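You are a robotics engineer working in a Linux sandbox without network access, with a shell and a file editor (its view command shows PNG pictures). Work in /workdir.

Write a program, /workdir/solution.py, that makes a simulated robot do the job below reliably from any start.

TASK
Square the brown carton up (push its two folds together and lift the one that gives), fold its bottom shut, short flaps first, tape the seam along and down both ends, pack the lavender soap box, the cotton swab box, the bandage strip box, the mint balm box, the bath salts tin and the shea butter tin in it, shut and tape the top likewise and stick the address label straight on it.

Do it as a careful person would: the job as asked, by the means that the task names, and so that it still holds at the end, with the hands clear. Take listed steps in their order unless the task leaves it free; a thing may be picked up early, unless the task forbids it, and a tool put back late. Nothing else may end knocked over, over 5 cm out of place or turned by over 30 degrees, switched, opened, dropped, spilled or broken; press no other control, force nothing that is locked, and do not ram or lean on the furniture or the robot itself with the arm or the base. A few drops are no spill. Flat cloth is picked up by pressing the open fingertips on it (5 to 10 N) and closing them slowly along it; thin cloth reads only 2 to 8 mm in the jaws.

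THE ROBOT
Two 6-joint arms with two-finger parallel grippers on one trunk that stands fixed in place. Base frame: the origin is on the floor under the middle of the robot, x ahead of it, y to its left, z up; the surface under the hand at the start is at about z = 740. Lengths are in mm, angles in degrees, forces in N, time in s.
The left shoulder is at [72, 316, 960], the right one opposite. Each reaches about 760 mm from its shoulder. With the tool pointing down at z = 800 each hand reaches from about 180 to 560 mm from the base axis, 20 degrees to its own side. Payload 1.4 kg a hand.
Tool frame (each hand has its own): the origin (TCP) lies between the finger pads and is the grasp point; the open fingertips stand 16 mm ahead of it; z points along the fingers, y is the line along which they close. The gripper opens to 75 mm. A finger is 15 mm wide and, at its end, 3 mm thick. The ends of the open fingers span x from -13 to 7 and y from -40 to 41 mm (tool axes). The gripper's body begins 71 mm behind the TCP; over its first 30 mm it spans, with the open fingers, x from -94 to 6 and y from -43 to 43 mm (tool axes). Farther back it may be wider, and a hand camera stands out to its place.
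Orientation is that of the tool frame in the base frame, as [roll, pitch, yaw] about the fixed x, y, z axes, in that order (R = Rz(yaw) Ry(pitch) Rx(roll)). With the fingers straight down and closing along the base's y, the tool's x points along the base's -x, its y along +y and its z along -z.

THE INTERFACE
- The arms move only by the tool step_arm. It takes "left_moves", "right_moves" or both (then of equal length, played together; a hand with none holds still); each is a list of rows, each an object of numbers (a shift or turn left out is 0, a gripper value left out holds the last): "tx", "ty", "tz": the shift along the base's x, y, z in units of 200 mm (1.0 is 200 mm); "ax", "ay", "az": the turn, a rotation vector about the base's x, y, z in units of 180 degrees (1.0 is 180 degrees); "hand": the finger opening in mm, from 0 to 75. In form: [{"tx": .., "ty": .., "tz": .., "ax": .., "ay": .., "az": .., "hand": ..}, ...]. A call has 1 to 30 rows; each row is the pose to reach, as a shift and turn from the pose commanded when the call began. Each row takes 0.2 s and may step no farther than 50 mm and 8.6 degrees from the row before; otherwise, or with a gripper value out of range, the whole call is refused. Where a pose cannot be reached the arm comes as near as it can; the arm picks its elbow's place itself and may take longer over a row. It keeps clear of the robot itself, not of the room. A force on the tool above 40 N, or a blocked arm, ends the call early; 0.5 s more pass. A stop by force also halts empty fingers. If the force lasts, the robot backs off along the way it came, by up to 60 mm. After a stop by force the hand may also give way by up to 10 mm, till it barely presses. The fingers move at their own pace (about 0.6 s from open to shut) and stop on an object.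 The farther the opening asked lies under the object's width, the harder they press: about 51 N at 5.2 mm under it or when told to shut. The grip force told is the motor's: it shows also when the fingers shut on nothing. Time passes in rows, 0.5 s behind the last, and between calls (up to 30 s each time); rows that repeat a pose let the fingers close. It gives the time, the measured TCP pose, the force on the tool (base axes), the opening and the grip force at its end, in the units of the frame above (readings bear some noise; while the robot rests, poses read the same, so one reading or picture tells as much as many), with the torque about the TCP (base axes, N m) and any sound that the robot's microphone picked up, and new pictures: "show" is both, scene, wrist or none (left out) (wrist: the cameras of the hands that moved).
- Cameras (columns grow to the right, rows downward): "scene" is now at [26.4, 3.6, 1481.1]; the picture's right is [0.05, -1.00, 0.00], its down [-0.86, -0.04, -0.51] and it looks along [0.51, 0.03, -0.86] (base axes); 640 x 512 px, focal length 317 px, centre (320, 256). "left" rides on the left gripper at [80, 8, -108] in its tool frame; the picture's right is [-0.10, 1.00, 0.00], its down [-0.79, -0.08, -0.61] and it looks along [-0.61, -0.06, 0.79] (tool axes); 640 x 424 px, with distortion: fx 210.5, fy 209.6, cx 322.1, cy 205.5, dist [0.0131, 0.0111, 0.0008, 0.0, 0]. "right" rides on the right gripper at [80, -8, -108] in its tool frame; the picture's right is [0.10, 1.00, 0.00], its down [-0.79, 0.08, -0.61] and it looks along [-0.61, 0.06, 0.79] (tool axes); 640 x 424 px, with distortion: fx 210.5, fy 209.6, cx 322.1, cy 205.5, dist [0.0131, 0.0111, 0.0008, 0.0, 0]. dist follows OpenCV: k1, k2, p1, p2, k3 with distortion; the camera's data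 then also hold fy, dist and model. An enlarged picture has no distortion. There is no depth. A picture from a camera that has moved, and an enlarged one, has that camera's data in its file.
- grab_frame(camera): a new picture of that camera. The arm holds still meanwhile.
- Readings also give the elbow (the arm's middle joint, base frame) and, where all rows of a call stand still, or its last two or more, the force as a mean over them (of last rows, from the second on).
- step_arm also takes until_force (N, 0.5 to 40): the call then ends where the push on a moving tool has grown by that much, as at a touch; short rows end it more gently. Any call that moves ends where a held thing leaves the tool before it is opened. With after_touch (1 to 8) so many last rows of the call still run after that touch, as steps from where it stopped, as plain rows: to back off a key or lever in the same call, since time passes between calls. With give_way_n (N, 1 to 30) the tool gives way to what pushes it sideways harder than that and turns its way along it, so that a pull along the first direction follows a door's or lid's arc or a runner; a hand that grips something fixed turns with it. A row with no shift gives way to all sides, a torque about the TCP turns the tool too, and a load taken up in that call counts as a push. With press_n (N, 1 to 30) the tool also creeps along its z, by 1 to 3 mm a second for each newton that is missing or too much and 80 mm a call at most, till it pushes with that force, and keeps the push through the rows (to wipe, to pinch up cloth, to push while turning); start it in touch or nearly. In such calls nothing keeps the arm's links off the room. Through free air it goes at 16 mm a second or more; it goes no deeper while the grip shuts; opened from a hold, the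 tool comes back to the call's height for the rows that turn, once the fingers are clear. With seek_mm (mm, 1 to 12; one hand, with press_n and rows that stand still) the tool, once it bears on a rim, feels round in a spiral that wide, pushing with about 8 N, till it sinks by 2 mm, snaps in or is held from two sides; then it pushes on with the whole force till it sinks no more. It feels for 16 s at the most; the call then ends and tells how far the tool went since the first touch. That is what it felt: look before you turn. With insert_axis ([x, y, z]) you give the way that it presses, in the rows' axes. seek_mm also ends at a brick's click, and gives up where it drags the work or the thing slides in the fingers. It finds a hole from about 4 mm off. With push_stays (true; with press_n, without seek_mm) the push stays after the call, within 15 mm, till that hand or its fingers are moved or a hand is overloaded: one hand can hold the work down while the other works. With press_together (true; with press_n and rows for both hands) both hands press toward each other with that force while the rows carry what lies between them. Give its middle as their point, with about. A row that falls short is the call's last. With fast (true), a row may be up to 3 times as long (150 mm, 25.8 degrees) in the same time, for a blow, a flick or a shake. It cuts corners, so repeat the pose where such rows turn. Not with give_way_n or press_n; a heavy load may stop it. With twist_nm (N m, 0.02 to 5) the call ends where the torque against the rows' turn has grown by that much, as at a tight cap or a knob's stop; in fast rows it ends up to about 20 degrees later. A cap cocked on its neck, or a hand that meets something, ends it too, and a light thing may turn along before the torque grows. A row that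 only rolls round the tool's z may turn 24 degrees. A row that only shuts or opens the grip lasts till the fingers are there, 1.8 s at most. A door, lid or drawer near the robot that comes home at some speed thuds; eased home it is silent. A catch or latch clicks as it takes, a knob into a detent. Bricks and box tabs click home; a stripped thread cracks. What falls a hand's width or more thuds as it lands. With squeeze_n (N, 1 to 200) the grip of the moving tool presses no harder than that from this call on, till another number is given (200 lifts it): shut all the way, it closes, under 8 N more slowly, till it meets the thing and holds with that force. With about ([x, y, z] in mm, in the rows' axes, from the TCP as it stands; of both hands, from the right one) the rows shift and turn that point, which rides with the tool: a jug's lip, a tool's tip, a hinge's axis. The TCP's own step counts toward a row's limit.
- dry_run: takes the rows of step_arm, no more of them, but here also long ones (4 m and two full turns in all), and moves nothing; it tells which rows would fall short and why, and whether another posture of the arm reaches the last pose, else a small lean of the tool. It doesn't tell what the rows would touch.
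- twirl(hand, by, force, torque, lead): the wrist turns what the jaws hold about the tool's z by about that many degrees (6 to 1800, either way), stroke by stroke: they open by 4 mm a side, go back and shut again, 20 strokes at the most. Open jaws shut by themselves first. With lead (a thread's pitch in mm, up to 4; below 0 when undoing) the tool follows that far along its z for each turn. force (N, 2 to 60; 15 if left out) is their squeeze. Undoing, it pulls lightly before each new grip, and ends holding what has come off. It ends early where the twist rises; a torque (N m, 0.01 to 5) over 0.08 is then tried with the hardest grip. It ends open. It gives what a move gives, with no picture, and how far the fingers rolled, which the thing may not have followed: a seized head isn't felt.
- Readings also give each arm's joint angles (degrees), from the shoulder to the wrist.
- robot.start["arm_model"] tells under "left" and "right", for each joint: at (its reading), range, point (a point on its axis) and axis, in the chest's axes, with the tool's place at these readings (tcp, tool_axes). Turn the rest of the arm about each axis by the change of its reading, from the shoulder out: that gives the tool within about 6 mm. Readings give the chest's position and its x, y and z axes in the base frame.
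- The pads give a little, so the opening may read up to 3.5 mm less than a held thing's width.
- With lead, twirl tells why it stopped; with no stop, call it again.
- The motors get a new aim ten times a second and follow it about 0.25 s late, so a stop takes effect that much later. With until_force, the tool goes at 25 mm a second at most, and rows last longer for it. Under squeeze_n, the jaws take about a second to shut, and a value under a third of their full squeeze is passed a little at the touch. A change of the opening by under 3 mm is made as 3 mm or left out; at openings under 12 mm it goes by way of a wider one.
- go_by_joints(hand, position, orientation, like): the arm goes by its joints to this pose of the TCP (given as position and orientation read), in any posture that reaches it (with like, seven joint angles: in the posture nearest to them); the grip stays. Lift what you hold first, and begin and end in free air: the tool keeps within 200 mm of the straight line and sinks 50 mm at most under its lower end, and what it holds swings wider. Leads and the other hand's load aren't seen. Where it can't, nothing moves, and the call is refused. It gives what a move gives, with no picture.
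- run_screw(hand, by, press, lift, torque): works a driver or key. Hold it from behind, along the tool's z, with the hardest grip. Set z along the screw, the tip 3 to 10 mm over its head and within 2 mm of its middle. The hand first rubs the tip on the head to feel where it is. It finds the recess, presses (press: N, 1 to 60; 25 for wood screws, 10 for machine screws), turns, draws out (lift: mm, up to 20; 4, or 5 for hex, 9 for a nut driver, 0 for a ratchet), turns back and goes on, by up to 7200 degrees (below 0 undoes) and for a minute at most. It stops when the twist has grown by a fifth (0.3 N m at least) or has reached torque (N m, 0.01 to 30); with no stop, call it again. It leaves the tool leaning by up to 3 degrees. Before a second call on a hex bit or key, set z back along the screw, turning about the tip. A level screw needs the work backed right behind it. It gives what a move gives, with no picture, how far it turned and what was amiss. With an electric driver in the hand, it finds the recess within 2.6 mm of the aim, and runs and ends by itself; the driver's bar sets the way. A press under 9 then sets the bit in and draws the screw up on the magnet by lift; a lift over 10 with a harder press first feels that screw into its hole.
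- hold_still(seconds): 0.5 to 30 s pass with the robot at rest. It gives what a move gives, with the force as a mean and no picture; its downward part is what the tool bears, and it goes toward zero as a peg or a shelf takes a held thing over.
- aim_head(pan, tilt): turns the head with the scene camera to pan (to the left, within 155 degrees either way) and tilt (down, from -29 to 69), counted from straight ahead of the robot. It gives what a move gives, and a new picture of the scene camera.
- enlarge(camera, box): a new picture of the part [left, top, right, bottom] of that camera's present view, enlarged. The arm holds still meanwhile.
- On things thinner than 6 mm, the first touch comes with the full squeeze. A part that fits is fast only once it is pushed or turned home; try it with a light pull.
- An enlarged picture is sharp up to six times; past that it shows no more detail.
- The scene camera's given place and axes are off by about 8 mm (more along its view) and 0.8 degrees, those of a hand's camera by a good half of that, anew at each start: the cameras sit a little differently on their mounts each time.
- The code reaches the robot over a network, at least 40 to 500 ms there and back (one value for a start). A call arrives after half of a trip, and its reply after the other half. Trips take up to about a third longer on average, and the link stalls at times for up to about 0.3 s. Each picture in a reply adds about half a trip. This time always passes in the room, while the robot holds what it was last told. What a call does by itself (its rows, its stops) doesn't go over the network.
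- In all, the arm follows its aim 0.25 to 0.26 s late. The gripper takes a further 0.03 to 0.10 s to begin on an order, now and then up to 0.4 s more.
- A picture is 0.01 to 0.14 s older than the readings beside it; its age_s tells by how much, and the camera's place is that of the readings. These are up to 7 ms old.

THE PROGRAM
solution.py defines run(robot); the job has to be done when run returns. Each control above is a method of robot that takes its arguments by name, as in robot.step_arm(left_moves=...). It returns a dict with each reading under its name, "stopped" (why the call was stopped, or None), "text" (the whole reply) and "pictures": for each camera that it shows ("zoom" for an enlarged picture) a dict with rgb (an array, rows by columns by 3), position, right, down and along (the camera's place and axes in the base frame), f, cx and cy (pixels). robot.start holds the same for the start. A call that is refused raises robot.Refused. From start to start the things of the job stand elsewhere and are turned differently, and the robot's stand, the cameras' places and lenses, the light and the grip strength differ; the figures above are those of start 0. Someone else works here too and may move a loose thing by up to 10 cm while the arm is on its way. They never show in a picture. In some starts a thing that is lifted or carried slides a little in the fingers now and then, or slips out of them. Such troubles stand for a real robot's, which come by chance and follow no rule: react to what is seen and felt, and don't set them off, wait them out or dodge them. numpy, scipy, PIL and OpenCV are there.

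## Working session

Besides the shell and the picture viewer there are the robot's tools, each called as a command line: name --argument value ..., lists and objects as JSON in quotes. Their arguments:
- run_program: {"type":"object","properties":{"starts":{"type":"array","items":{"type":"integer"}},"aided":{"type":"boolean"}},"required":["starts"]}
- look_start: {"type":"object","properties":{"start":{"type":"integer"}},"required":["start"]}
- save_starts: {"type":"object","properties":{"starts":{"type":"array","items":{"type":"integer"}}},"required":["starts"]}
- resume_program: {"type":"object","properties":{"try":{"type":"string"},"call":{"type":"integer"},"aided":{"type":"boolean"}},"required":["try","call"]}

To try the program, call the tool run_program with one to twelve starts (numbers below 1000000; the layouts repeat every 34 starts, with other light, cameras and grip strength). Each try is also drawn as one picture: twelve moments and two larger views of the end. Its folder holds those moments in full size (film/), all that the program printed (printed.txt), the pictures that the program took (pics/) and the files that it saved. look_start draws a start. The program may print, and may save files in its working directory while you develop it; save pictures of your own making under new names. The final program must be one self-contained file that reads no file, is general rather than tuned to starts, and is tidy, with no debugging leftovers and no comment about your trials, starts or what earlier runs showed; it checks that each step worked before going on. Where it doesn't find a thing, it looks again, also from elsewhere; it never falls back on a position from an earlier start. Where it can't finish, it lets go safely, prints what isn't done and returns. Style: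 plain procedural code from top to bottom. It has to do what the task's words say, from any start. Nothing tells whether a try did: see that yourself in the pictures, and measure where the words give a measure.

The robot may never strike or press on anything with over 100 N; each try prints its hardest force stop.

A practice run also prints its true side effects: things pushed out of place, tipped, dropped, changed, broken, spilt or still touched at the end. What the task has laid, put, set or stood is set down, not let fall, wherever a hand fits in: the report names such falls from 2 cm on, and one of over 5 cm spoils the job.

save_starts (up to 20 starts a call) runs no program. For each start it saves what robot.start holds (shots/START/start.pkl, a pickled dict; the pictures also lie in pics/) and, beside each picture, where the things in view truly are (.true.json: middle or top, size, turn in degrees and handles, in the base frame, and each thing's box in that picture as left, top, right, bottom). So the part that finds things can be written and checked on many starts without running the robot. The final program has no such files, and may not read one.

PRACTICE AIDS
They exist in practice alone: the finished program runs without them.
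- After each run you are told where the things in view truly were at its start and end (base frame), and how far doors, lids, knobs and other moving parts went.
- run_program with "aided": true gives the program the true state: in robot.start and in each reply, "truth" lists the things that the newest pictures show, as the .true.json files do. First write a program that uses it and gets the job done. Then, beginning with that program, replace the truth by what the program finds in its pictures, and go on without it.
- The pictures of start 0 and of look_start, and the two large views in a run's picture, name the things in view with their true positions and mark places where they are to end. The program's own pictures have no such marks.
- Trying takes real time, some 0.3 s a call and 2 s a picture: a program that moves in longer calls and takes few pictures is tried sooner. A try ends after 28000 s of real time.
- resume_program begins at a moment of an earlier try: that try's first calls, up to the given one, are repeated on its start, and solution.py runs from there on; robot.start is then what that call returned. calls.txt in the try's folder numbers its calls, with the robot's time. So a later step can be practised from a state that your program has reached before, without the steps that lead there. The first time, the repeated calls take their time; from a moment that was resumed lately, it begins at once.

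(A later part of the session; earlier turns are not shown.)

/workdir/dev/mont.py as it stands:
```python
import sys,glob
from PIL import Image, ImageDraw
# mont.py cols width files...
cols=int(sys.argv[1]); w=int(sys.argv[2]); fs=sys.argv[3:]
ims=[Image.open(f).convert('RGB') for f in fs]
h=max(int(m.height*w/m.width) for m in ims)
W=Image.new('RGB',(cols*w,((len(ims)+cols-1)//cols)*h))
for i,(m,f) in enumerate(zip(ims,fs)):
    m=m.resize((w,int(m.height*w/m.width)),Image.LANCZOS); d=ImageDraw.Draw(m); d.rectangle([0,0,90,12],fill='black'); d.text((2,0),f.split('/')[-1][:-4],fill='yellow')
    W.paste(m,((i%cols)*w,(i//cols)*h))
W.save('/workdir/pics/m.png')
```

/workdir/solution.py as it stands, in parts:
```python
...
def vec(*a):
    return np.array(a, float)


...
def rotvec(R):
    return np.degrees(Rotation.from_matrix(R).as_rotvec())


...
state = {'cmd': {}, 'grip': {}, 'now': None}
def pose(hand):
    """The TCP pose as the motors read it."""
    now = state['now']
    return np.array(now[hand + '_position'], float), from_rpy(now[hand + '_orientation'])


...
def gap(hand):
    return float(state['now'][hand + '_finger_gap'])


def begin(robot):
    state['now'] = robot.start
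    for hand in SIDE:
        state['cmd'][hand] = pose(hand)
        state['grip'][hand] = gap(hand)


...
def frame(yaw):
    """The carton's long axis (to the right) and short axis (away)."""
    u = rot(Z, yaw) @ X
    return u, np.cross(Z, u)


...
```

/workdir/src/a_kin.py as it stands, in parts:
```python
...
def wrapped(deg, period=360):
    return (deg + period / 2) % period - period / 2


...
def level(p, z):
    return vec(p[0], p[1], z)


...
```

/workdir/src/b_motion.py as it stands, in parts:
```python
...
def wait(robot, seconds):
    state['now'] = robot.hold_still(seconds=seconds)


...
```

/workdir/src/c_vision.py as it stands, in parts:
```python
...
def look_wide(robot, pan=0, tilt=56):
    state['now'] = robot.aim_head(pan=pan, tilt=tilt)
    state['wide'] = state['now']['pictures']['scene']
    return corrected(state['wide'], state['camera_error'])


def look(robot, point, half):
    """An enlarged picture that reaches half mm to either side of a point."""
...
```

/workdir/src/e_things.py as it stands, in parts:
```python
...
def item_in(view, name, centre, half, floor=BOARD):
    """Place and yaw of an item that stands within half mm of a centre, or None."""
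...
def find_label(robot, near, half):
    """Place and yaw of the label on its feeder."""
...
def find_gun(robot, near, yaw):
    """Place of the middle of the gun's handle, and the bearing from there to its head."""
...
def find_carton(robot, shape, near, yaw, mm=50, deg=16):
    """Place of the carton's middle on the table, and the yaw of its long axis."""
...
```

```bash
cd /workdir/src; mkdir -p t; mv t_*.py t/ ; cat > y_dbg.py <<'EOF'
# ---------------------------------------------------------------- debug harness (not in the final build)
import base64, pickle, time
np.set_printoptions(suppress=True, linewidth=200)
DBG = {'calls': 0, 'truth': {}, 'log': {}, 'first': 0, 'last': 999}


class Counting:
    def __init__(self, robot):
        self.robot, self.start, self.Refused = robot, robot.start, robot.Refused

    def __getattr__(self, name):
        def call(**k):
            DBG['calls'] += 1
            reply = getattr(self.robot, name)(**k)
            t = reply.get('truth')
            if t and reply.get('pictures'):
                DBG['truth'] = {x['name'].replace('brown carton ', ''): x for x in (t['things'] if isinstance(t, dict) else t)}
                DBG['log'][DBG['calls']] = DBG['truth']
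            return reply
        return call


def fmt(a):
    if isinstance(a, (np.ndarray, list, tuple)):
        try:
            return '[' + ' '.join(f'{x:.1f}'.rstrip('0').rstrip('.') for x in np.ravel(np.array(a, float))) + ']'
        except Exception:
            return str(a)
    return f'{a:.2f}' if isinstance(a, (float, np.floating)) else str(a)


def say(*a):
    print(f"#{DBG['calls']}", *[fmt(x) for x in a])


def called(now, stopped):
    if stopped or now.get('heard'):
        say('  !!', str(stopped)[:150] if stopped else '', now.get('heard') or '')


def looked(reply):
    pass


def true_middle(shape):
    c = DBG['truth'].get('brown carton')
    if not c:
        return None
    p, yaw = vec(*c['centre']), c['yaw']
    v = frame(yaw)[1]
    if shape == 'flat':
        return p + 77 * frame(yaw)[0], yaw
    if shape == 'tube lying':
        return p, yaw
    if shape == 'on its side':
        return p - 37 * v, yaw
    return p + (77 if p[2] > 840 else -77) * v, yaw


def noted(name, p, yaw, *scores):
    t = true_middle(name) if name in CARTON else (vec(*DBG['truth'][name]['centre']), DBG['truth'][name]['yaw']) if name in DBG['truth'] else None
    if p is None:
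        say('  saw no', name, '' if t is None else t[0])
    else:
        say('  saw', name, p[:2], f'{yaw:.1f}', 'score', *scores, *([] if t is None else ['err', (p - t[0])[:2], f'{wrapped(yaw - t[1], 180):.1f}']))


def creases():
    c = DBG['truth'].get('brown carton')
    s = '' if c is None else f"c{fmt(c['centre'])} y{c['yaw']} t{c['tilt']} "
    return s + ' '.join(''.join(w[0] for w in k.split()) + f"={v['now']:.0f}" for k, v in DBG['truth'].items()
                        if 'now' in v and ('wall' not in k or k == 'left wall'))


def hands(tag='', which=('left', 'right')):
    s = ''
    for h in which:
        (p, R), (pa, Ra) = pose(h), aim(h)
        s += f" | {h[0]} p{fmt(p.round(0))} e{fmt((p - pa).round(0))} a{fmt(rotvec(R @ Ra.T).round(0))} F{fmt(np.round(state['now'][h + '_wrist_force']))} g{gap(h):.0f}"
    say(tag, s)


def see(tag, point=None, half=220):
    if DBG.get('quiet'):
        return
    look(DBG['robot'], state['carton'][0] + 120 * Z if point is None else point, half)
    say(tag, creases())


def harness(robot):
    DBG['robot'] = Counting(robot)
    return DBG['robot']


def skipped(i, name):
    robot = DBG['robot']
    if i == 0 and 'resume' in DBG:
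        saved = pickle.loads(base64.b64decode(DBG['resume']))
        DBG['first'], DBG['calls'] = saved.pop('_stage'), saved.pop('_call')
        state.update(saved)
    pickle.dump(DBG['log'], open('truth.pkl', 'wb'))
    if i < DBG['first'] or i > DBG['last'] + 1:
        return True
    if i > DBG['first']:
        wait(robot, 0.5)
        saved = {k: v for k, v in state.items() if k != 'now'}
        saved['wide'] = {k: v for k, v in state['wide'].items() if k != 'rgb'}
        pickle.dump({**saved, '_stage': i, '_call': DBG['calls']}, open(f'ck{i}.pkl', 'wb'))
    print(f"== stage {i} {name} call {DBG['calls']} t={state['now']['t']:.0f}")
    return i > DBG['last']


def finished():
    pickle.dump(DBG['log'], open('truth.pkl', 'wb'))


EOF
cat > mk.py <<'EOF'
#!/usr/bin/env python3
"""mk.py final | mk.py [last=N] [quiet] [from=RUN_DIR:STAGE] [extra.py]"""
import sys, glob, base64, pickle, re, py_compile, os
os.chdir('/workdir/src')
args = sys.argv[1:]
parts = sorted(f for f in glob.glob('[a-x]_*.py'))
text = ''.join(open(f).read() for f in parts)
main = open('z_run.py').read()
if 'final' in args:
    text = ''.join(l for l in (text + main).splitlines(True) if not l.rstrip().endswith('# dbg'))
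    text = text.rstrip() + '\n'
else:
    text += open('y_dbg.py').read() + main
    for a in args:
        if a.startswith('last='): text += f"\nDBG['last'] = {int(a[5:])}\n"
        elif a == 'quiet': text += "\nDBG['quiet'] = True\n"
        elif a.startswith('from='):
            d, i = a[5:].split(':')
            d = glob.glob(f'/workdir/runs/{d}*')[0]
            raw = open(f'{d}/ck{i}.pkl', 'rb').read()
            text += f"\nDBG['resume'] = {base64.b64encode(raw)!r}\n"
            print('resume', os.path.basename(d), 'call', pickle.loads(raw)['_call'])
        else: text += '\n' + open(a).read()
open('/workdir/solution.py', 'w').write(text)
py_compile.compile('/workdir/solution.py', doraise=True)
os.system('python3 -m pyflakes /workdir/solution.py 2>/dev/null')
EOF
chmod +x mk.py
cat > z_run.py <<'EOF'
# ---------------------------------------------------------------- the job

def survey(robot):
    look_wide(robot)
    label = find_label(robot, vec(500, -410), 140)
    state['label'] = label = find_label(robot, label[0], 20)
    state['gun'] = find_gun(robot, label[0] + vec(-120, 109, 0), 0)
    state['carton'] = find_carton(robot, 'flat', label[0] + vec(-20, 400, 0), -90, 130, 28)
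    view = look(robot, level(label[0] + vec(10, 805, 0), BOARD + 30), 260)  # dbg
    for name in ITEMS: item_in(view, name, label[0] + vec(10, 805, 0), 220)  # dbg


JOB = (('calibrating', calibrate), ('finding the things', survey))


def run(robot):
    robot = harness(robot)  # dbg
    begin(robot)
    for number, (name, step) in enumerate(JOB):
        if skipped(number, name): continue  # dbg
        try:
            step(robot)
        except (Trouble, robot.Refused) as trouble:
            print(f'Stopped at {name}: {trouble}. Not done: {", ".join(name for name, _ in JOB[number:])}.')
            break
    skipped(len(JOB), 'end') if number == len(JOB) - 1 else finished()  # dbg
EOF
./mk.py; python3 -m pyflakes --version
```

```text
python3.13: No module named pyflakes
```

run_program --starts '[1,7,13,22,26,33]' --aided true

```text
start 1: the program ran to its end; ended at 93 s after 60 calls; force stops 0; side effects: none; picture: runs/063_start1/film.png
truly, at the start (base frame, mm): brown carton middle [471.0, 85.0, 742.0], turned -90.0 degrees; lavender soap box middle [694.0, 523.0, 763.0], turned -75.0 degrees; brown carton inside top [428.0, 85.0, 818.0], turned -90.0 degrees; cotton swab box middle [724.0, 417.0, 764.0], turned -75.0 degrees; bandage strip box middle [612.0, 500.0, 762.0], turned -75.0 degrees; mint balm box middle [642.0, 394.0, 766.0], turned -75.0 degrees; bath salts tin middle [535.0, 479.0, 773.0], turned -75.0 degrees; shea butter tin middle [564.0, 373.0, 766.0], turned -75.0 degrees; address label middle [530.0, -398.0, 824.0], turned -90.0 degrees; brown carton back bottom flap middle [384.0, -65.0, 751.0], turned to 0.0 degrees (shut 90.0, open 0.0); brown carton front bottom flap middle [384.0, 85.0, 742.0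], turned to 0.0 degrees (shut 90.0, open 0.0); brown carton left bottom flap middle [388.0, 120.0, 748.0], turned to 0.0 degrees (shut 90.0, open 0.0); brown carton back wall middle [470.0, -65.0, 751.0], turned to 178.0 degrees (shut 90.0, open 0.0); brown carton left wall middle [471.0, 120.0, 748.0], turned to 2.0 degrees (shut 90.0, open 0.0); brown carton back top flap middle [557.0, -65.0, 751.0], turned to 0.0 degrees (shut 90.0, open 0.0); brown carton front top flap middle [557.0, 85.0, 742.0], turned to 0.0 degrees (shut 90.0, open 0.0)
truly, at the end (base frame, mm): brown carton middle [471.0, 85.0, 742.0], turned -90.0 degrees; lavender soap box middle [694.0, 523.0, 763.0], turned -75.0 degrees; brown carton inside top [428.0, 85.0, 818.0], turned -90.0 degrees; cotton swab box middle [724.0, 417.0, 764.0], turned -75.0 degrees; bandage strip box middle [612.0, 500.0, 762.0], turned -75.0 degrees; mint balm box middle [642.0, 394.0, 766.0], turned -75.0 degrees; bath salts tin middle [535.0, 479.0, 773.0], turned -75.0 degrees; shea butter tin middle [564.0, 373.0, 766.0], turned -75.0 degrees; address label middle [530.0, -398.0, 824.0], turned -90.0 degrees; label feeder middle [556.0, -398.0, 786.0], turned -90.0 degrees; packing work board middle [505.0, -335.0, 744.0], turned -90.0 degrees
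truly, parts that move: brown carton back bottom flap turns from 90 (shut) to 0 (open) degrees: 0 at the start, 0 to 0 on the way, 0 at the end; brown carton front bottom flap turns from 90 (shut) to 0 (open) degrees: 0 at the start, 0 to 0 on the way, 0 at the end; brown carton left bottom flap turns from 90 (shut) to 0 (open) degrees: 0 at the start, 0 to 0 on the way, 0 at the end; brown carton back wall turns from 90 (shut) to 0 (open) degrees: 178 at the start, 178 to 178 on the way, 178 at the end; brown carton left wall turns from 90 (shut) to 0 (open) degrees: 2 at the start, 2 to 2 on the way, 2 at the end; brown carton back top flap turns from 90 (shut) to 0 (open) degrees: 0 at the start, 0 to 0 on the way, 0 at the end; brown carton front top flap turns from 90 (shut) to 0 (open) degrees: 0 at the start, 0 to 0 on the way, 0 at the end; brown carton left top flap turns from 90 (shut) to 0 (open) degrees: 0 at the start, 0 to 0 on the way, 0 at the end
== stage 0 calibrating call 0 t=0
#52 errors [5 -2.2 -10.7 0.3 0.1 0.9] [0.1 1.1 -0.4 -2 -0.1 -1.5 -9.7 1.1 -3.2 -0 -1.3 -0 0.8] [0.3 1.1 0.1 -0.2 1.2 -1.1 -1.3 -0.9 -3.1 -0 -1.4 0 0.7] [606.8 297.1 1156.1] 26
== stage 1 finding the things call 53 t=81
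#55   saw address label [527.1 -399.4] -90.0 score 0.84 err [-2.9 -1.4] 0.0
#56   saw address label [527.1 -399.4] -90.4 score 0.83 err [-2.9 -1.4] -0.4
#57   saw red tape gun [501.8 -272.9] -1.0 score 0.72 0.97
#58   saw flat [471.1 7.2] -90.3 score 0.47 err [0.1 -0.8] -0.3
#59   saw lavender soap box [690.8 520.6] -70.7 score 0.87 err [-3.2 -2.4] 4.3
#59   saw cotton swab box [672.8 395.7] -76.5 score 0.63 err [-51.2 -21.3] -1.5
#59   saw bandage strip box [592.5 484.5] -77.5 score 0.71 err [-19.5 -15.5] -2.5
#59   saw mint balm box [639.1 392.4] -74.7 score 0.89 err [-2.9 -1.6] 0.3
#59   saw bath salts tin [531.7 476.2] 0.0 score 0.78 err [-3.3 -2.8] 75.0
#59   saw shea butter tin [560.8 370.2] 0.0 score 0.82 err [-3.2 -2.8] 75.0
== stage 2 end call 60 t=92

start 7: the program ran to its end; ended at 97 s after 60 calls; force stops 0; side effects: none; picture: runs/063_start7/film.png
truly, at the start (base frame, mm): brown carton middle [515.0, 59.0, 742.0], turned -96.0 degrees; lavender soap box middle [578.0, 444.0, 763.0], turned -92.0 degrees; brown carton inside top [473.0, 63.0, 818.0], turned -96.0 degrees; cotton swab box middle [574.0, 334.0, 764.0], turned -92.0 degrees; bandage strip box middle [493.0, 447.0, 762.0], turned -92.0 degrees; mint balm box middle [489.0, 337.0, 766.0], turned -92.0 degrees; bath salts tin middle [413.0, 450.0, 773.0], turned -92.0 degrees; shea butter tin middle [409.0, 340.0, 766.0], turned -92.0 degrees; address label middle [530.0, -448.0, 824.0], turned -90.0 degrees; brown carton back bottom flap middle [414.0, -82.0, 751.0], turned to 0.0 degrees (shut 90.0, open 0.0); brown carton front bottom flap middle [429.0, 68.0, 742.0], turned to 0.0 degrees (shut 90.0, open 0.0); brown carton left bottom flap middle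 [437.0, 102.0, 748.0], turned to 0.0 degrees (shut 90.0, open 0.0); brown carton right bottom flap middle [414.0, -117.0, 744.0], turned to -0.0 degrees (shut 90.0, open 0.0); brown carton back wall middle [500.0, -90.0, 751.0], turned to 178.0 degrees (shut 90.0, open 0.0); brown carton left wall middle [519.0, 94.0, 748.0], turned to 2.0 degrees (shut 90.0, open 0.0); toiletries work board middle [486.0, 393.0, 744.0], turned -92.0 degrees
truly, at the end (base frame, mm): brown carton middle [515.0, 59.0, 742.0], turned -96.0 degrees; lavender soap box middle [578.0, 444.0, 763.0], turned -92.0 degrees; brown carton inside top [473.0, 63.0, 818.0], turned -96.0 degrees; cotton swab box middle [574.0, 334.0, 764.0], turned -92.0 degrees; bandage strip box middle [493.0, 447.0, 762.0], turned -92.0 degrees; mint balm box middle [489.0, 337.0, 766.0], turned -92.0 degrees; bath salts tin middle [413.0, 450.0, 773.0], turned -92.0 degrees; shea butter tin middle [409.0, 340.0, 766.0], turned -92.0 degrees; address label middle [530.0, -448.0, 824.0], turned -90.0 degrees; toiletries work board middle [486.0, 393.0, 744.0], turned -92.0 degrees; packing work board middle [505.0, -385.0, 744.0], turned -90.0 degrees; label feeder middle [556.0, -448.0, 786.0], turned -90.0 degrees
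truly, parts that move: brown carton back bottom flap turns from 90 (shut) to 0 (open) degrees: 0 at the start, 0 to 0 on the way, 0 at the end; brown carton front bottom flap turns from 90 (shut) to 0 (open) degrees: 0 at the start, 0 to 0 on the way, 0 at the end; brown carton left bottom flap turns from 90 (shut) to 0 (open) degrees: 0 at the start, 0 to 0 on the way, 0 at the end; brown carton right bottom flap turns from 90 (shut) to 0 (open) degrees: -0 at the start, -0 to -0 on the way, -0 at the end; brown carton back wall turns from 90 (shut) to 0 (open) degrees: 178 at the start, 178 to 178 on the way, 178 at the end; brown carton left wall turns from 90 (shut) to 0 (open) degrees: 2 at the start, 2 to 2 on the way, 2 at the end; brown carton left top flap turns from 90 (shut) to 0 (open) degrees: 0 at the start, 0 to 0 on the way, 0 at the end; brown carton front top flap turns from 90 (shut) to 0 (open) degrees: 0 at the start, 0 to 0 on the way, 0 at the end
== stage 0 calibrating call 0 t=0
#52 errors [-1.5 7.3 -4.2 0.1 0.4 -0.3] [-0.4 0.9 0.2 -2.2 -1.6 0.9 -0.1 0.9 -3 0.1 -1.5 0 0.7] [0.2 1.1 0 -1 0.8 2.3 3.2 -5.6 -2.7 0 -1.4 0 0.7] [554.7 305.9 1165] 26
== stage 1 finding the things call 53 t=85
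#55   saw address label [536 -452.1] -90.4 score 0.91 err [6 -4.1] -0.4
#56   saw address label [536 -452.1] -90.0 score 0.86 err [6 -4.1] 0.0
#57   saw red tape gun [510.2 -325.4] -1.2 score 0.74 0.99
#58   saw flat [517.4 -22.2] -96.1 score 0.49 err [10.4 -4.6] -0.1
#59   saw lavender soap box [583.5 440.8] -92.4 score 0.95 err [5.5 -3.2] -0.4
#59   saw cotton swab box [579.5 331] -91.8 score 0.99 err [5.5 -3] 0.2
#59   saw bandage strip box [497.7 430.6] 89.4 score 0.86 err [4.7 -16.4] 1.4
#59   saw mint balm box [494.5 333.4] -92.0 score 0.94 err [5.5 -3.6] -0.0
#59   saw bath salts tin [417.2 444.9] 0.0 score 0.82 err [4.2 -5.1] -88.0
#59   saw shea butter tin [413.5 335.5] 0.0 score 0.87 err [4.5 -4.5] -88.0
== stage 2 end call 60 t=97

start 13: the program ran to its end; ended at 91 s after 60 calls; force stops 0; side effects: none; picture: runs/063_start13/film.png
truly, at the start (base frame, mm): brown carton middle [370.0, -15.0, 742.0], turned -90.0 degrees; lavender soap box middle [489.0, 405.0, 763.0], turned -47.0 degrees; brown carton inside top [328.0, -15.0, 818.0], turned -90.0 degrees; cotton swab box middle [564.0, 325.0, 764.0], turned -47.0 degrees; bandage strip box middle [426.0, 348.0, 762.0], turned -47.0 degrees; mint balm box middle [501.0, 267.0, 766.0], turned -47.0 degrees; bath salts tin middle [368.0, 293.0, 773.0], turned -47.0 degrees; shea butter tin middle [443.0, 212.0, 766.0], turned -47.0 degrees; address label middle [430.0, -498.0, 824.0], turned -90.0 degrees; brown carton front bottom flap middle [284.0, -15.0, 742.0], turned to 0.0 degrees (shut 90.0, open 0.0); brown carton left bottom flap middle [288.0, 20.0, 748.0], turned to 0.0 degrees (shut 90.0, open 0.0); brown carton left wall middle [371.0, 20.0, 748.0],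 turned to 2.0 degrees (shut 90.0, open 0.0); brown carton back bottom flap middle [284.0, -165.0, 751.0], turned to 0.0 degrees (shut 90.0, open 0.0); brown carton back wall middle [370.0, -165.0, 751.0], turned to 178.0 degrees (shut 90.0, open 0.0); brown carton left top flap middle [453.0, 20.0, 748.0], turned to 0.0 degrees (shut 90.0, open 0.0); brown carton front top flap middle [457.0, -15.0, 742.0], turned to 0.0 degrees (shut 90.0, open 0.0)
truly, at the end (base frame, mm): brown carton middle [370.0, -15.0, 742.0], turned -90.0 degrees; lavender soap box middle [489.0, 405.0, 763.0], turned -47.0 degrees; brown carton inside top [328.0, -15.0, 818.0], turned -90.0 degrees; cotton swab box middle [564.0, 325.0, 764.0], turned -47.0 degrees; bandage strip box middle [426.0, 348.0, 762.0], turned -47.0 degrees; mint balm box middle [501.0, 267.0, 766.0], turned -47.0 degrees; bath salts tin middle [368.0, 293.0, 773.0], turned -47.0 degrees; shea butter tin middle [443.0, 212.0, 766.0], turned -47.0 degrees; address label middle [430.0, -498.0, 824.0], turned -90.0 degrees; label feeder middle [456.0, -498.0, 786.0], turned -90.0 degrees; packing work board middle [405.0, -435.0, 744.0], turned -90.0 degrees; red tape gun middle [403.0, -372.0, 778.0], turned 0.0 degrees; toiletries work board middle [460.0, 304.0, 744.0], turned -47.0 degrees; brown carton right bottom flap middle [288.0, -200.0, 744.0], turned to -0.0 degrees (shut 90.0, open 0.0)
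truly, parts that move: brown carton front bottom flap turns from 90 (shut) to 0 (open) degrees: 0 at the start, 0 to 0 on the way, 0 at the end; brown carton left bottom flap turns from 90 (shut) to 0 (open) degrees: 0 at the start, 0 to 0 on the way, 0 at the end; brown carton left wall turns from 90 (shut) to 0 (open) degrees: 2 at the start, 2 to 2 on the way, 2 at the end; brown carton back bottom flap turns from 90 (shut) to 0 (open) degrees: 0 at the start, 0 to 0 on the way, 0 at the end; brown carton back wall turns from 90 (shut) to 0 (open) degrees: 178 at the start, 178 to 178 on the way, 178 at the end; brown carton left top flap turns from 90 (shut) to 0 (open) degrees: 0 at the start, 0 to 0 on the way, 0 at the end; brown carton front top flap turns from 90 (shut) to 0 (open) degrees: 0 at the start, 0 to 0 on the way, 0 at the end; brown carton back top flap turns from 90 (shut) to 0 (open) degrees: 0 at the start, 0 to 0 on the way, 0 at the end
== stage 0 calibrating call 0 t=0
#52 errors [-5.7 2.8 10.8 1.1 -0.9 0.7] [0.2 0.7 0.5 2.1 0.7 -2.5 10.4 -2.1 -3.6 -0.2 -1.1 -0 0.7] [0.1 0.6 0.3 -0.2 1.2 -4.5 1.7 1.5 -3.1 0.1 -1.1 0 0.7] [504.5 198.6 1102.8] 27
== stage 1 finding the things call 53 t=80
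#55   saw address label [428.5 -501.5] -90.4 score 0.88 err [-1.5 -3.5] -0.4
#56   saw address label [428.5 -501.5] -90.4 score 0.84 err [-1.5 -3.5] -0.4
#57   saw red tape gun [402.4 -374.2] -1.3 score 0.70 1.00 err [-0.6 -2.2] -1.3
#58   saw flat [368.5 -95.6] -89.6 score 0.50 err [-1.5 -3.6] 0.4
#59   saw lavender soap box [486.5 401.5] -47.6 score 0.94 err [-2.5 -3.5] -0.6
#59   saw cotton swab box [561.1 321.2] -47.6 score 0.96 err [-2.9 -3.8] -0.6
#59   saw bandage strip box [424.5 344] -47.0 score 0.97 err [-1.5 -4] 0.0
#59   saw mint balm box [498.5 263.5] -48.0 score 0.85 err [-2.5 -3.5] -1.0
#59   saw bath salts tin [365.6 289.2] 0.0 score 0.86 err [-2.4 -3.8] 47.0
#59   saw shea butter tin [440.5 209] 0.0 score 0.93 err [-2.5 -3] 47.0
== stage 2 end call 60 t=91

start 22: the program ran to its end; ended at 89 s after 60 calls; force stops 0; side effects: none; picture: runs/063_start22/film.png
truly, at the start (base frame, mm): brown carton middle [387.0, 159.0, 742.0], turned -98.0 degrees; lavender soap box middle [392.0, 369.0, 763.0], turned 105.0 degrees; brown carton inside top [345.0, 165.0, 818.0], turned -98.0 degrees; cotton swab box middle [363.0, 475.0, 764.0], turned 105.0 degrees; bandage strip box middle [474.0, 391.0, 762.0], turned 105.0 degrees; mint balm box middle [445.0, 497.0, 766.0], turned 105.0 degrees; bath salts tin middle [551.0, 412.0, 773.0], turned 105.0 degrees; shea butter tin middle [523.0, 518.0, 766.0], turned 105.0 degrees; address label middle [414.0, -377.0, 824.0], turned -89.0 degrees; brown carton back bottom flap middle [281.0, 23.0, 751.0], turned to 0.0 degrees (shut 90.0, open 0.0); brown carton back wall middle [366.0, 11.0, 751.0], turned to 178.0 degrees (shut 90.0, open 0.0); brown carton back top flap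 middle [452.0, -1.0, 751.0], turned to 0.0 degrees (shut 90.0, open 0.0); brown carton front bottom flap middle [301.0, 171.0, 742.0], turned to 0.0 degrees (shut 90.0, open 0.0); brown carton left bottom flap middle [310.0, 205.0, 748.0], turned to 0.0 degrees (shut 90.0, open 0.0); brown carton left wall middle [392.0, 194.0, 748.0], turned to 2.0 degrees (shut 90.0, open 0.0); brown carton front top flap middle [472.0, 148.0, 742.0], turned to 0.0 degrees (shut 90.0, open 0.0)
truly, at the end (base frame, mm): brown carton middle [387.0, 159.0, 742.0], turned -98.0 degrees; lavender soap box middle [392.0, 369.0, 763.0], turned 105.0 degrees; brown carton inside top [345.0, 165.0, 818.0], turned -98.0 degrees; cotton swab box middle [363.0, 475.0, 764.0], turned 105.0 degrees; bandage strip box middle [474.0, 391.0, 762.0], turned 105.0 degrees; mint balm box middle [445.0, 497.0, 766.0], turned 105.0 degrees; bath salts tin middle [551.0, 412.0, 773.0], turned 105.0 degrees; shea butter tin middle [523.0, 518.0, 766.0], turned 105.0 degrees; address label middle [414.0, -377.0, 824.0], turned -89.0 degrees; label feeder middle [440.0, -376.0, 786.0], turned -89.0 degrees; packing work board middle [389.0, -314.0, 744.0], turned -89.0 degrees; toiletries work board middle [465.0, 445.0, 744.0], turned 105.0 degrees; red tape gun middle [386.0, -251.0, 778.0], turned 1.0 degrees; brown carton left bottom flap middle [310.0, 205.0, 748.0], turned to 0.0 degrees (shut 90.0, open 0.0)
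truly, parts that move: brown carton back bottom flap turns from 90 (shut) to 0 (open) degrees: 0 at the start, 0 to 0 on the way, 0 at the end; brown carton back wall turns from 90 (shut) to 0 (open) degrees: 178 at the start, 178 to 178 on the way, 178 at the end; brown carton back top flap turns from 90 (shut) to 0 (open) degrees: 0 at the start, 0 to 0 on the way, 0 at the end; brown carton front bottom flap turns from 90 (shut) to 0 (open) degrees: 0 at the start, 0 to 0 on the way, 0 at the end; brown carton left bottom flap turns from 90 (shut) to 0 (open) degrees: 0 at the start, 0 to 0 on the way, 0 at the end; brown carton left wall turns from 90 (shut) to 0 (open) degrees: 2 at the start, 2 to 2 on the way, 2 at the end; brown carton front top flap turns from 90 (shut) to 0 (open) degrees: 0 at the start, 0 to 0 on the way, 0 at the end; brown carton left top flap turns from 90 (shut) to 0 (open) degrees: 0 at the start, 0 to 0 on the way, 0 at the end
== stage 0 calibrating call 0 t=0
#52 errors [-3.9 -4.3 1.4 -0.1 0.7 -0.5] [-0.4 0.8 -0.1 0.5 -0.7 2.8 -0.3 3.9 -3 -0.1 -1.1 0 0.7] [-1.1 0.5 0.4 3.9 -2.1 0.8 14.3 -1.3 -3.1 0 -0.9 -0 0.7] [607.5 198.8 1057.1] 26
== stage 1 finding the things call 53 t=78
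#55   saw address label [412.5 -376.6] -89.6 score 0.90 err [-1.5 0.4] -0.6
#56   saw address label [412.5 -376.6] -89.6 score 0.87 err [-1.5 0.4] -0.6
#57   saw red tape gun [385 -250.1] 0.0 score 0.72 1.00 err [-1 0.9] -1.0
#58   saw flat [375.1 85.3] -97.4 score 0.51 err [-1.2 2.6] 0.6
#59   saw lavender soap box [388.6 368.9] -74.7 score 0.97 err [-3.4 -0.1] 0.3
#59   saw cotton swab box [363.9 462.4] -75.3 score 0.79 err [0.9 -12.6] -0.3
#59   saw bandage strip box [470.6 390.7] -75.1 score 0.94 err [-3.4 -0.3] -0.1
#59   saw mint balm box [442.2 496.9] -74.7 score 0.93 err [-2.8 -0.1] 0.3
#59   saw bath salts tin [546.5 410.1] 0.0 score 0.79 err [-4.5 -1.9] 75.0
#59   saw shea butter tin [517.9 516.3] 0.0 score 0.86 err [-5.1 -1.7] 75.0
== stage 2 end call 60 t=89

start 26: the program ran to its end; ended at 89 s after 60 calls; force stops 0; side effects: none; picture: runs/063_start26/film.png
truly, at the start (base frame, mm): lavender soap box middle [746.0, 421.0, 763.0], turned -146.0 degrees; brown carton inside top [442.0, 150.0, 818.0], turned -85.0 degrees; cotton swab box middle [655.0, 359.0, 764.0], turned -146.0 degrees; bandage strip box middle [699.0, 491.0, 762.0], turned -146.0 degrees; mint balm box middle [607.0, 430.0, 766.0], turned -146.0 degrees; bath salts tin middle [654.0, 558.0, 773.0], turned -146.0 degrees; shea butter tin middle [563.0, 496.0, 766.0], turned -146.0 degrees; address label middle [566.0, -317.0, 824.0], turned -86.0 degrees; brown carton back bottom flap middle [409.0, -3.0, 751.0], turned to 0.0 degrees (shut 90.0, open 0.0); brown carton front bottom flap middle [398.0, 146.0, 742.0], turned to 0.0 degrees (shut 90.0, open 0.0); brown carton left bottom flap middle [399.0, 181.0, 748.0], turned to 0.0 degrees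 (shut 90.0, open 0.0); brown carton back wall middle [495.0, 4.0, 751.0], turned to 178.0 degrees (shut 90.0, open 0.0); brown carton left wall middle [481.0, 188.0, 748.0], turned to 2.0 degrees (shut 90.0, open 0.0); brown carton back top flap middle [582.0, 10.0, 751.0], turned to 0.0 degrees (shut 90.0, open 0.0); red tape gun middle [529.0, -193.0, 778.0], turned 4.0 degrees; brown carton front top flap middle [570.0, 160.0, 742.0], turned to 0.0 degrees (shut 90.0, open 0.0)
truly, at the end (base frame, mm): lavender soap box middle [746.0, 421.0, 763.0], turned -146.0 degrees; brown carton inside top [442.0, 150.0, 818.0], turned -85.0 degrees; cotton swab box middle [655.0, 359.0, 764.0], turned -146.0 degrees; bandage strip box middle [699.0, 491.0, 762.0], turned -146.0 degrees; mint balm box middle [607.0, 430.0, 766.0], turned -146.0 degrees; bath salts tin middle [654.0, 558.0, 773.0], turned -146.0 degrees; shea butter tin middle [563.0, 496.0, 766.0], turned -146.0 degrees; address label middle [566.0, -317.0, 824.0], turned -86.0 degrees
truly, parts that move: brown carton back bottom flap turns from 90 (shut) to 0 (open) degrees: 0 at the start, 0 to 0 on the way, 0 at the end; brown carton front bottom flap turns from 90 (shut) to 0 (open) degrees: 0 at the start, 0 to 0 on the way, 0 at the end; brown carton left bottom flap turns from 90 (shut) to 0 (open) degrees: 0 at the start, 0 to 0 on the way, 0 at the end; brown carton back wall turns from 90 (shut) to 0 (open) degrees: 178 at the start, 178 to 178 on the way, 178 at the end; brown carton left wall turns from 90 (shut) to 0 (open) degrees: 2 at the start, 2 to 2 on the way, 2 at the end; brown carton back top flap turns from 90 (shut) to 0 (open) degrees: 0 at the start, 0 to 0 on the way,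 0 at the end; brown carton front top flap turns from 90 (shut) to 0 (open) degrees: 0 at the start, 0 to 0 on the way, 0 at the end; brown carton left top flap turns from 90 (shut) to 0 (open) degrees: 0 at the start, 0 to 0 on the way, 0 at the end
== stage 0 calibrating call 0 t=0
#52 errors [0.5 -1.2 3 0.2 -0.2 0.6] [0 0.6 0 -2.5 -0.1 1.1 -8.7 2.8 -2.6 -0 -1.3 -0 0.7] [-0.2 0.6 0.5 0.5 -0.6 -2.1 6.3 -2 -2.8 0.1 -1.1 -0 0.7] [657.7 350.1 1208.1] 27
== stage 1 finding the things call 53 t=78
#55   saw address label [565.9 -317.1] -85.8 score 0.90 err [-0.1 -0.1] 0.2
#56   saw address label [565.9 -317.1] -85.8 score 0.88 err [-0.1 -0.1] 0.2
#57   saw red tape gun [530.1 -192.9] 3.5 score 0.72 1.00
#58   saw flat [493.9 77] -85.9 score 0.51
#59   saw lavender soap box [718.3 402.8] 30.6 score 0.80 err [-27.7 -18.2] -3.4
#59   saw cotton swab box [601.3 324.2] -54.7 score 0.65 err [-53.7 -34.8] -88.7
#59   saw bandage strip box [672 473] 35.0 score 0.84 err [-27 -18] 1.0
#59   saw mint balm box [579.1 410.1] 36.0 score 0.75 err [-27.9 -19.9] 2.0
#59   saw bath salts tin [651.6 555.9] 0.0 score 0.80 err [-2.4 -2.1] -34.0
#59   saw shea butter tin [561 494.5] 0.0 score 0.84 err [-2 -1.5] -34.0
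== stage 2 end call 60 t=89

start 33: the program ran to its end; ended at 94 s after 60 calls; force stops 0; side effects: none; picture: runs/063_start33/film.png
truly, at the start (base frame, mm): brown carton middle [494.0, 15.0, 742.0], turned -113.0 degrees; lavender soap box middle [526.0, 218.0, 763.0], turned 116.0 degrees; brown carton inside top [455.0, 32.0, 818.0], turned -113.0 degrees; cotton swab box middle [478.0, 317.0, 764.0], turned 116.0 degrees; bandage strip box middle [602.0, 255.0, 762.0], turned 116.0 degrees; mint balm box middle [554.0, 354.0, 766.0], turned 116.0 degrees; bath salts tin middle [674.0, 290.0, 773.0], turned 116.0 degrees; shea butter tin middle [626.0, 389.0, 766.0], turned 116.0 degrees; address label middle [530.0, -498.0, 824.0], turned -90.0 degrees; brown carton back bottom flap middle [356.0, -90.0, 751.0], turned to 0.0 degrees (shut 90.0, open 0.0); brown carton right bottom flap middle [347.0, -124.0, 744.0], turned to -0.0 degrees (shut 90.0, open 0.0); brown carton back wall middle [436.0, -123.0, 751.0], turned to 178.0 degrees (shut 90.0, open 0.0); brown carton front bottom flap middle [414.0, 49.0, 742.0], turned to 0.0 degrees (shut 90.0, open 0.0); brown carton left bottom flap middle [431.0, 79.0, 748.0], turned to 0.0 degrees (shut 90.0, open 0.0); brown carton back top flap middle [516.0, -156.0, 751.0], turned to 0.0 degrees (shut 90.0, open 0.0); brown carton left wall middle [507.0, 48.0, 748.0], turned to 2.0 degrees (shut 90.0, open 0.0)
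truly, at the end (base frame, mm): brown carton middle [494.0, 15.0, 742.0], turned -113.0 degrees; lavender soap box middle [526.0, 218.0, 763.0], turned 116.0 degrees; brown carton inside top [455.0, 32.0, 818.0], turned -113.0 degrees; cotton swab box middle [478.0, 317.0, 764.0], turned 116.0 degrees; bandage strip box middle [602.0, 255.0, 762.0], turned 116.0 degrees; mint balm box middle [554.0, 354.0, 766.0], turned 116.0 degrees; bath salts tin middle [674.0, 290.0, 773.0], turned 116.0 degrees; shea butter tin middle [626.0, 389.0, 766.0], turned 116.0 degrees; address label middle [530.0, -498.0, 824.0], turned -90.0 degrees; packing work board middle [505.0, -435.0, 744.0], turned -90.0 degrees; label feeder middle [556.0, -498.0, 786.0], turned -90.0 degrees; red tape gun middle [503.0, -372.0, 778.0], turned 0.0 degrees
truly, parts that move: brown carton back bottom flap turns from 90 (shut) to 0 (open) degrees: 0 at the start, 0 to 0 on the way, 0 at the end; brown carton right bottom flap turns from 90 (shut) to 0 (open) degrees: -0 at the start, -0 to -0 on the way, -0 at the end; brown carton back wall turns from 90 (shut) to 0 (open) degrees: 178 at the start, 178 to 178 on the way, 178 at the end; brown carton front bottom flap turns from 90 (shut) to 0 (open) degrees: 0 at the start, 0 to 0 on the way, 0 at the end; brown carton left bottom flap turns from 90 (shut) to 0 (open) degrees: 0 at the start, 0 to 0 on the way, 0 at the end; brown carton back top flap turns from 90 (shut) to 0 (open) degrees: 0 at the start, 0 to 0 on the way, 0 at the end; brown carton left wall turns from 90 (shut) to 0 (open) degrees: 2 at the start, 2 to 2 on the way, 2 at the end; brown carton front top flap turns from 90 (shut) to 0 (open) degrees: 0 at the start,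 0 to 0 on the way, 0 at the end
== stage 0 calibrating call 0 t=0
#52 errors [0 -0.3 -6.6 -0.3 0 -0.4] [0.4 0.1 0.4 -5.7 1.7 -0.9 -15 -0.7 -1.5 -0.4 -0.7 -0 0.7] [0.9 0.6 0.2 2.3 3 0.2 16.7 0.7 -3.6 0.1 -1.1 0 0.7] [505.9 305.3 1163.4] 27
== stage 1 finding the things call 53 t=83
#55   saw address label [536 -499.9] -90.0 score 0.87 err [6 -1.9] 0.0
#56   saw address label [536 -499.9] -90.0 score 0.82 err [6 -1.9] 0.0
#57   saw red tape gun [509.8 -372.8] -1.2 score 0.74 0.93 err [6.8 -0.8] -1.2
#58   saw flat [471.1 -55.4] -111.6 score 0.54 err [7.2 0.5] 1.4
#59   saw lavender soap box [520.5 212.5] -62.9 score 0.71 err [-5.5 -5.5] 1.1
#59   saw cotton swab box [467.3 308.8] -63.5 score 0.78 err [-10.7 -8.2] 0.5
#59   saw bandage strip box [603.3 253.6] -58.0 score 0.67 err [1.3 -1.4] 6.0
#59   saw mint balm box [558.9 351.4] -63.4 score 0.93 err [4.9 -2.6] 0.6
#59   saw bath salts tin [640 271.7] 0.0 score 0.65 err [-34 -18.3] 64.0
#59   saw shea butter tin [628 387] 0.0 score 0.71 err [2 -2] 64.0
== stage 2 end call 60 t=94
```

```bash
cd /workdir; python3 dev/mont.py 3 620 runs/063_start*/pics/059_zoom.png; cat runs/063_start1/pics/059_zoom.json | head -30; python3 -c "
from PIL import Image; print(Image.open('runs/063_start1/pics/059_zoom.png').size)"
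```

```text
{"position": [30.8, 0.1, 1485.6], "right": [0.0012, -1.0, 0.0], "down": [-0.8298, -0.001, -0.558], "along": [0.558, 0.0007, -0.8298], "f": 1852.9, "cx": -975.2, "cy": 518.9, "age_s": 0.037}(640, 512)
```

View /workdir/pics/m.png

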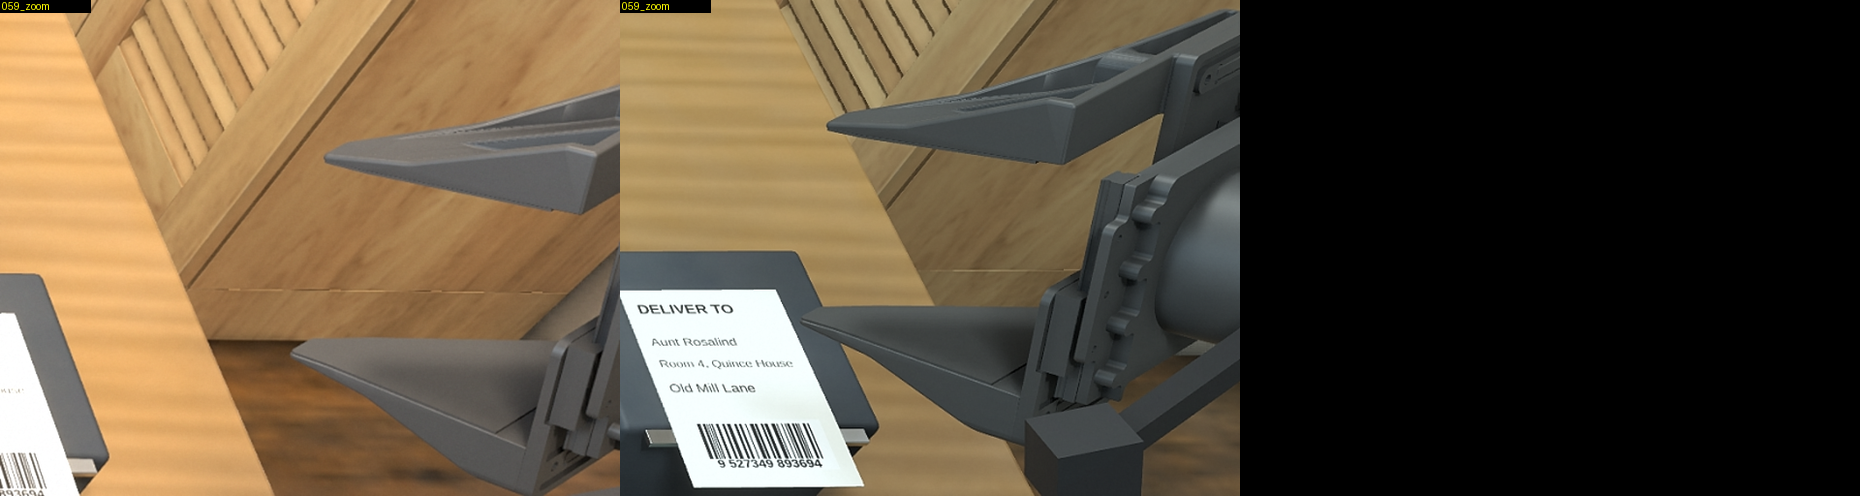

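```bash
cd /workdir; ls runs/063_start1/pics | tail -8 | tr '\n' ' '; cat runs/063_start1/calls.txt | tail -9; python3 dev/mont.py 3 620 $(for d in runs/063_start*; do ls $d/pics/*zoom.png | tail -1; done)
```

```text
067_zoom.json 067_zoom.png 068_zoom.json 068_zoom.png 069_zoom.json 069_zoom.png 070_zoom.json 070_zoom.png 52 73.7 s step_arm
53 81.2 s hold_still
54 82.4 s aim_head
55 82.6 s enlarge
56 83.3 s enlarge
57 83.6 s enlarge
58 84.2 s enlarge
59 90.8 s enlarge
60 92.5 s hold_still
```

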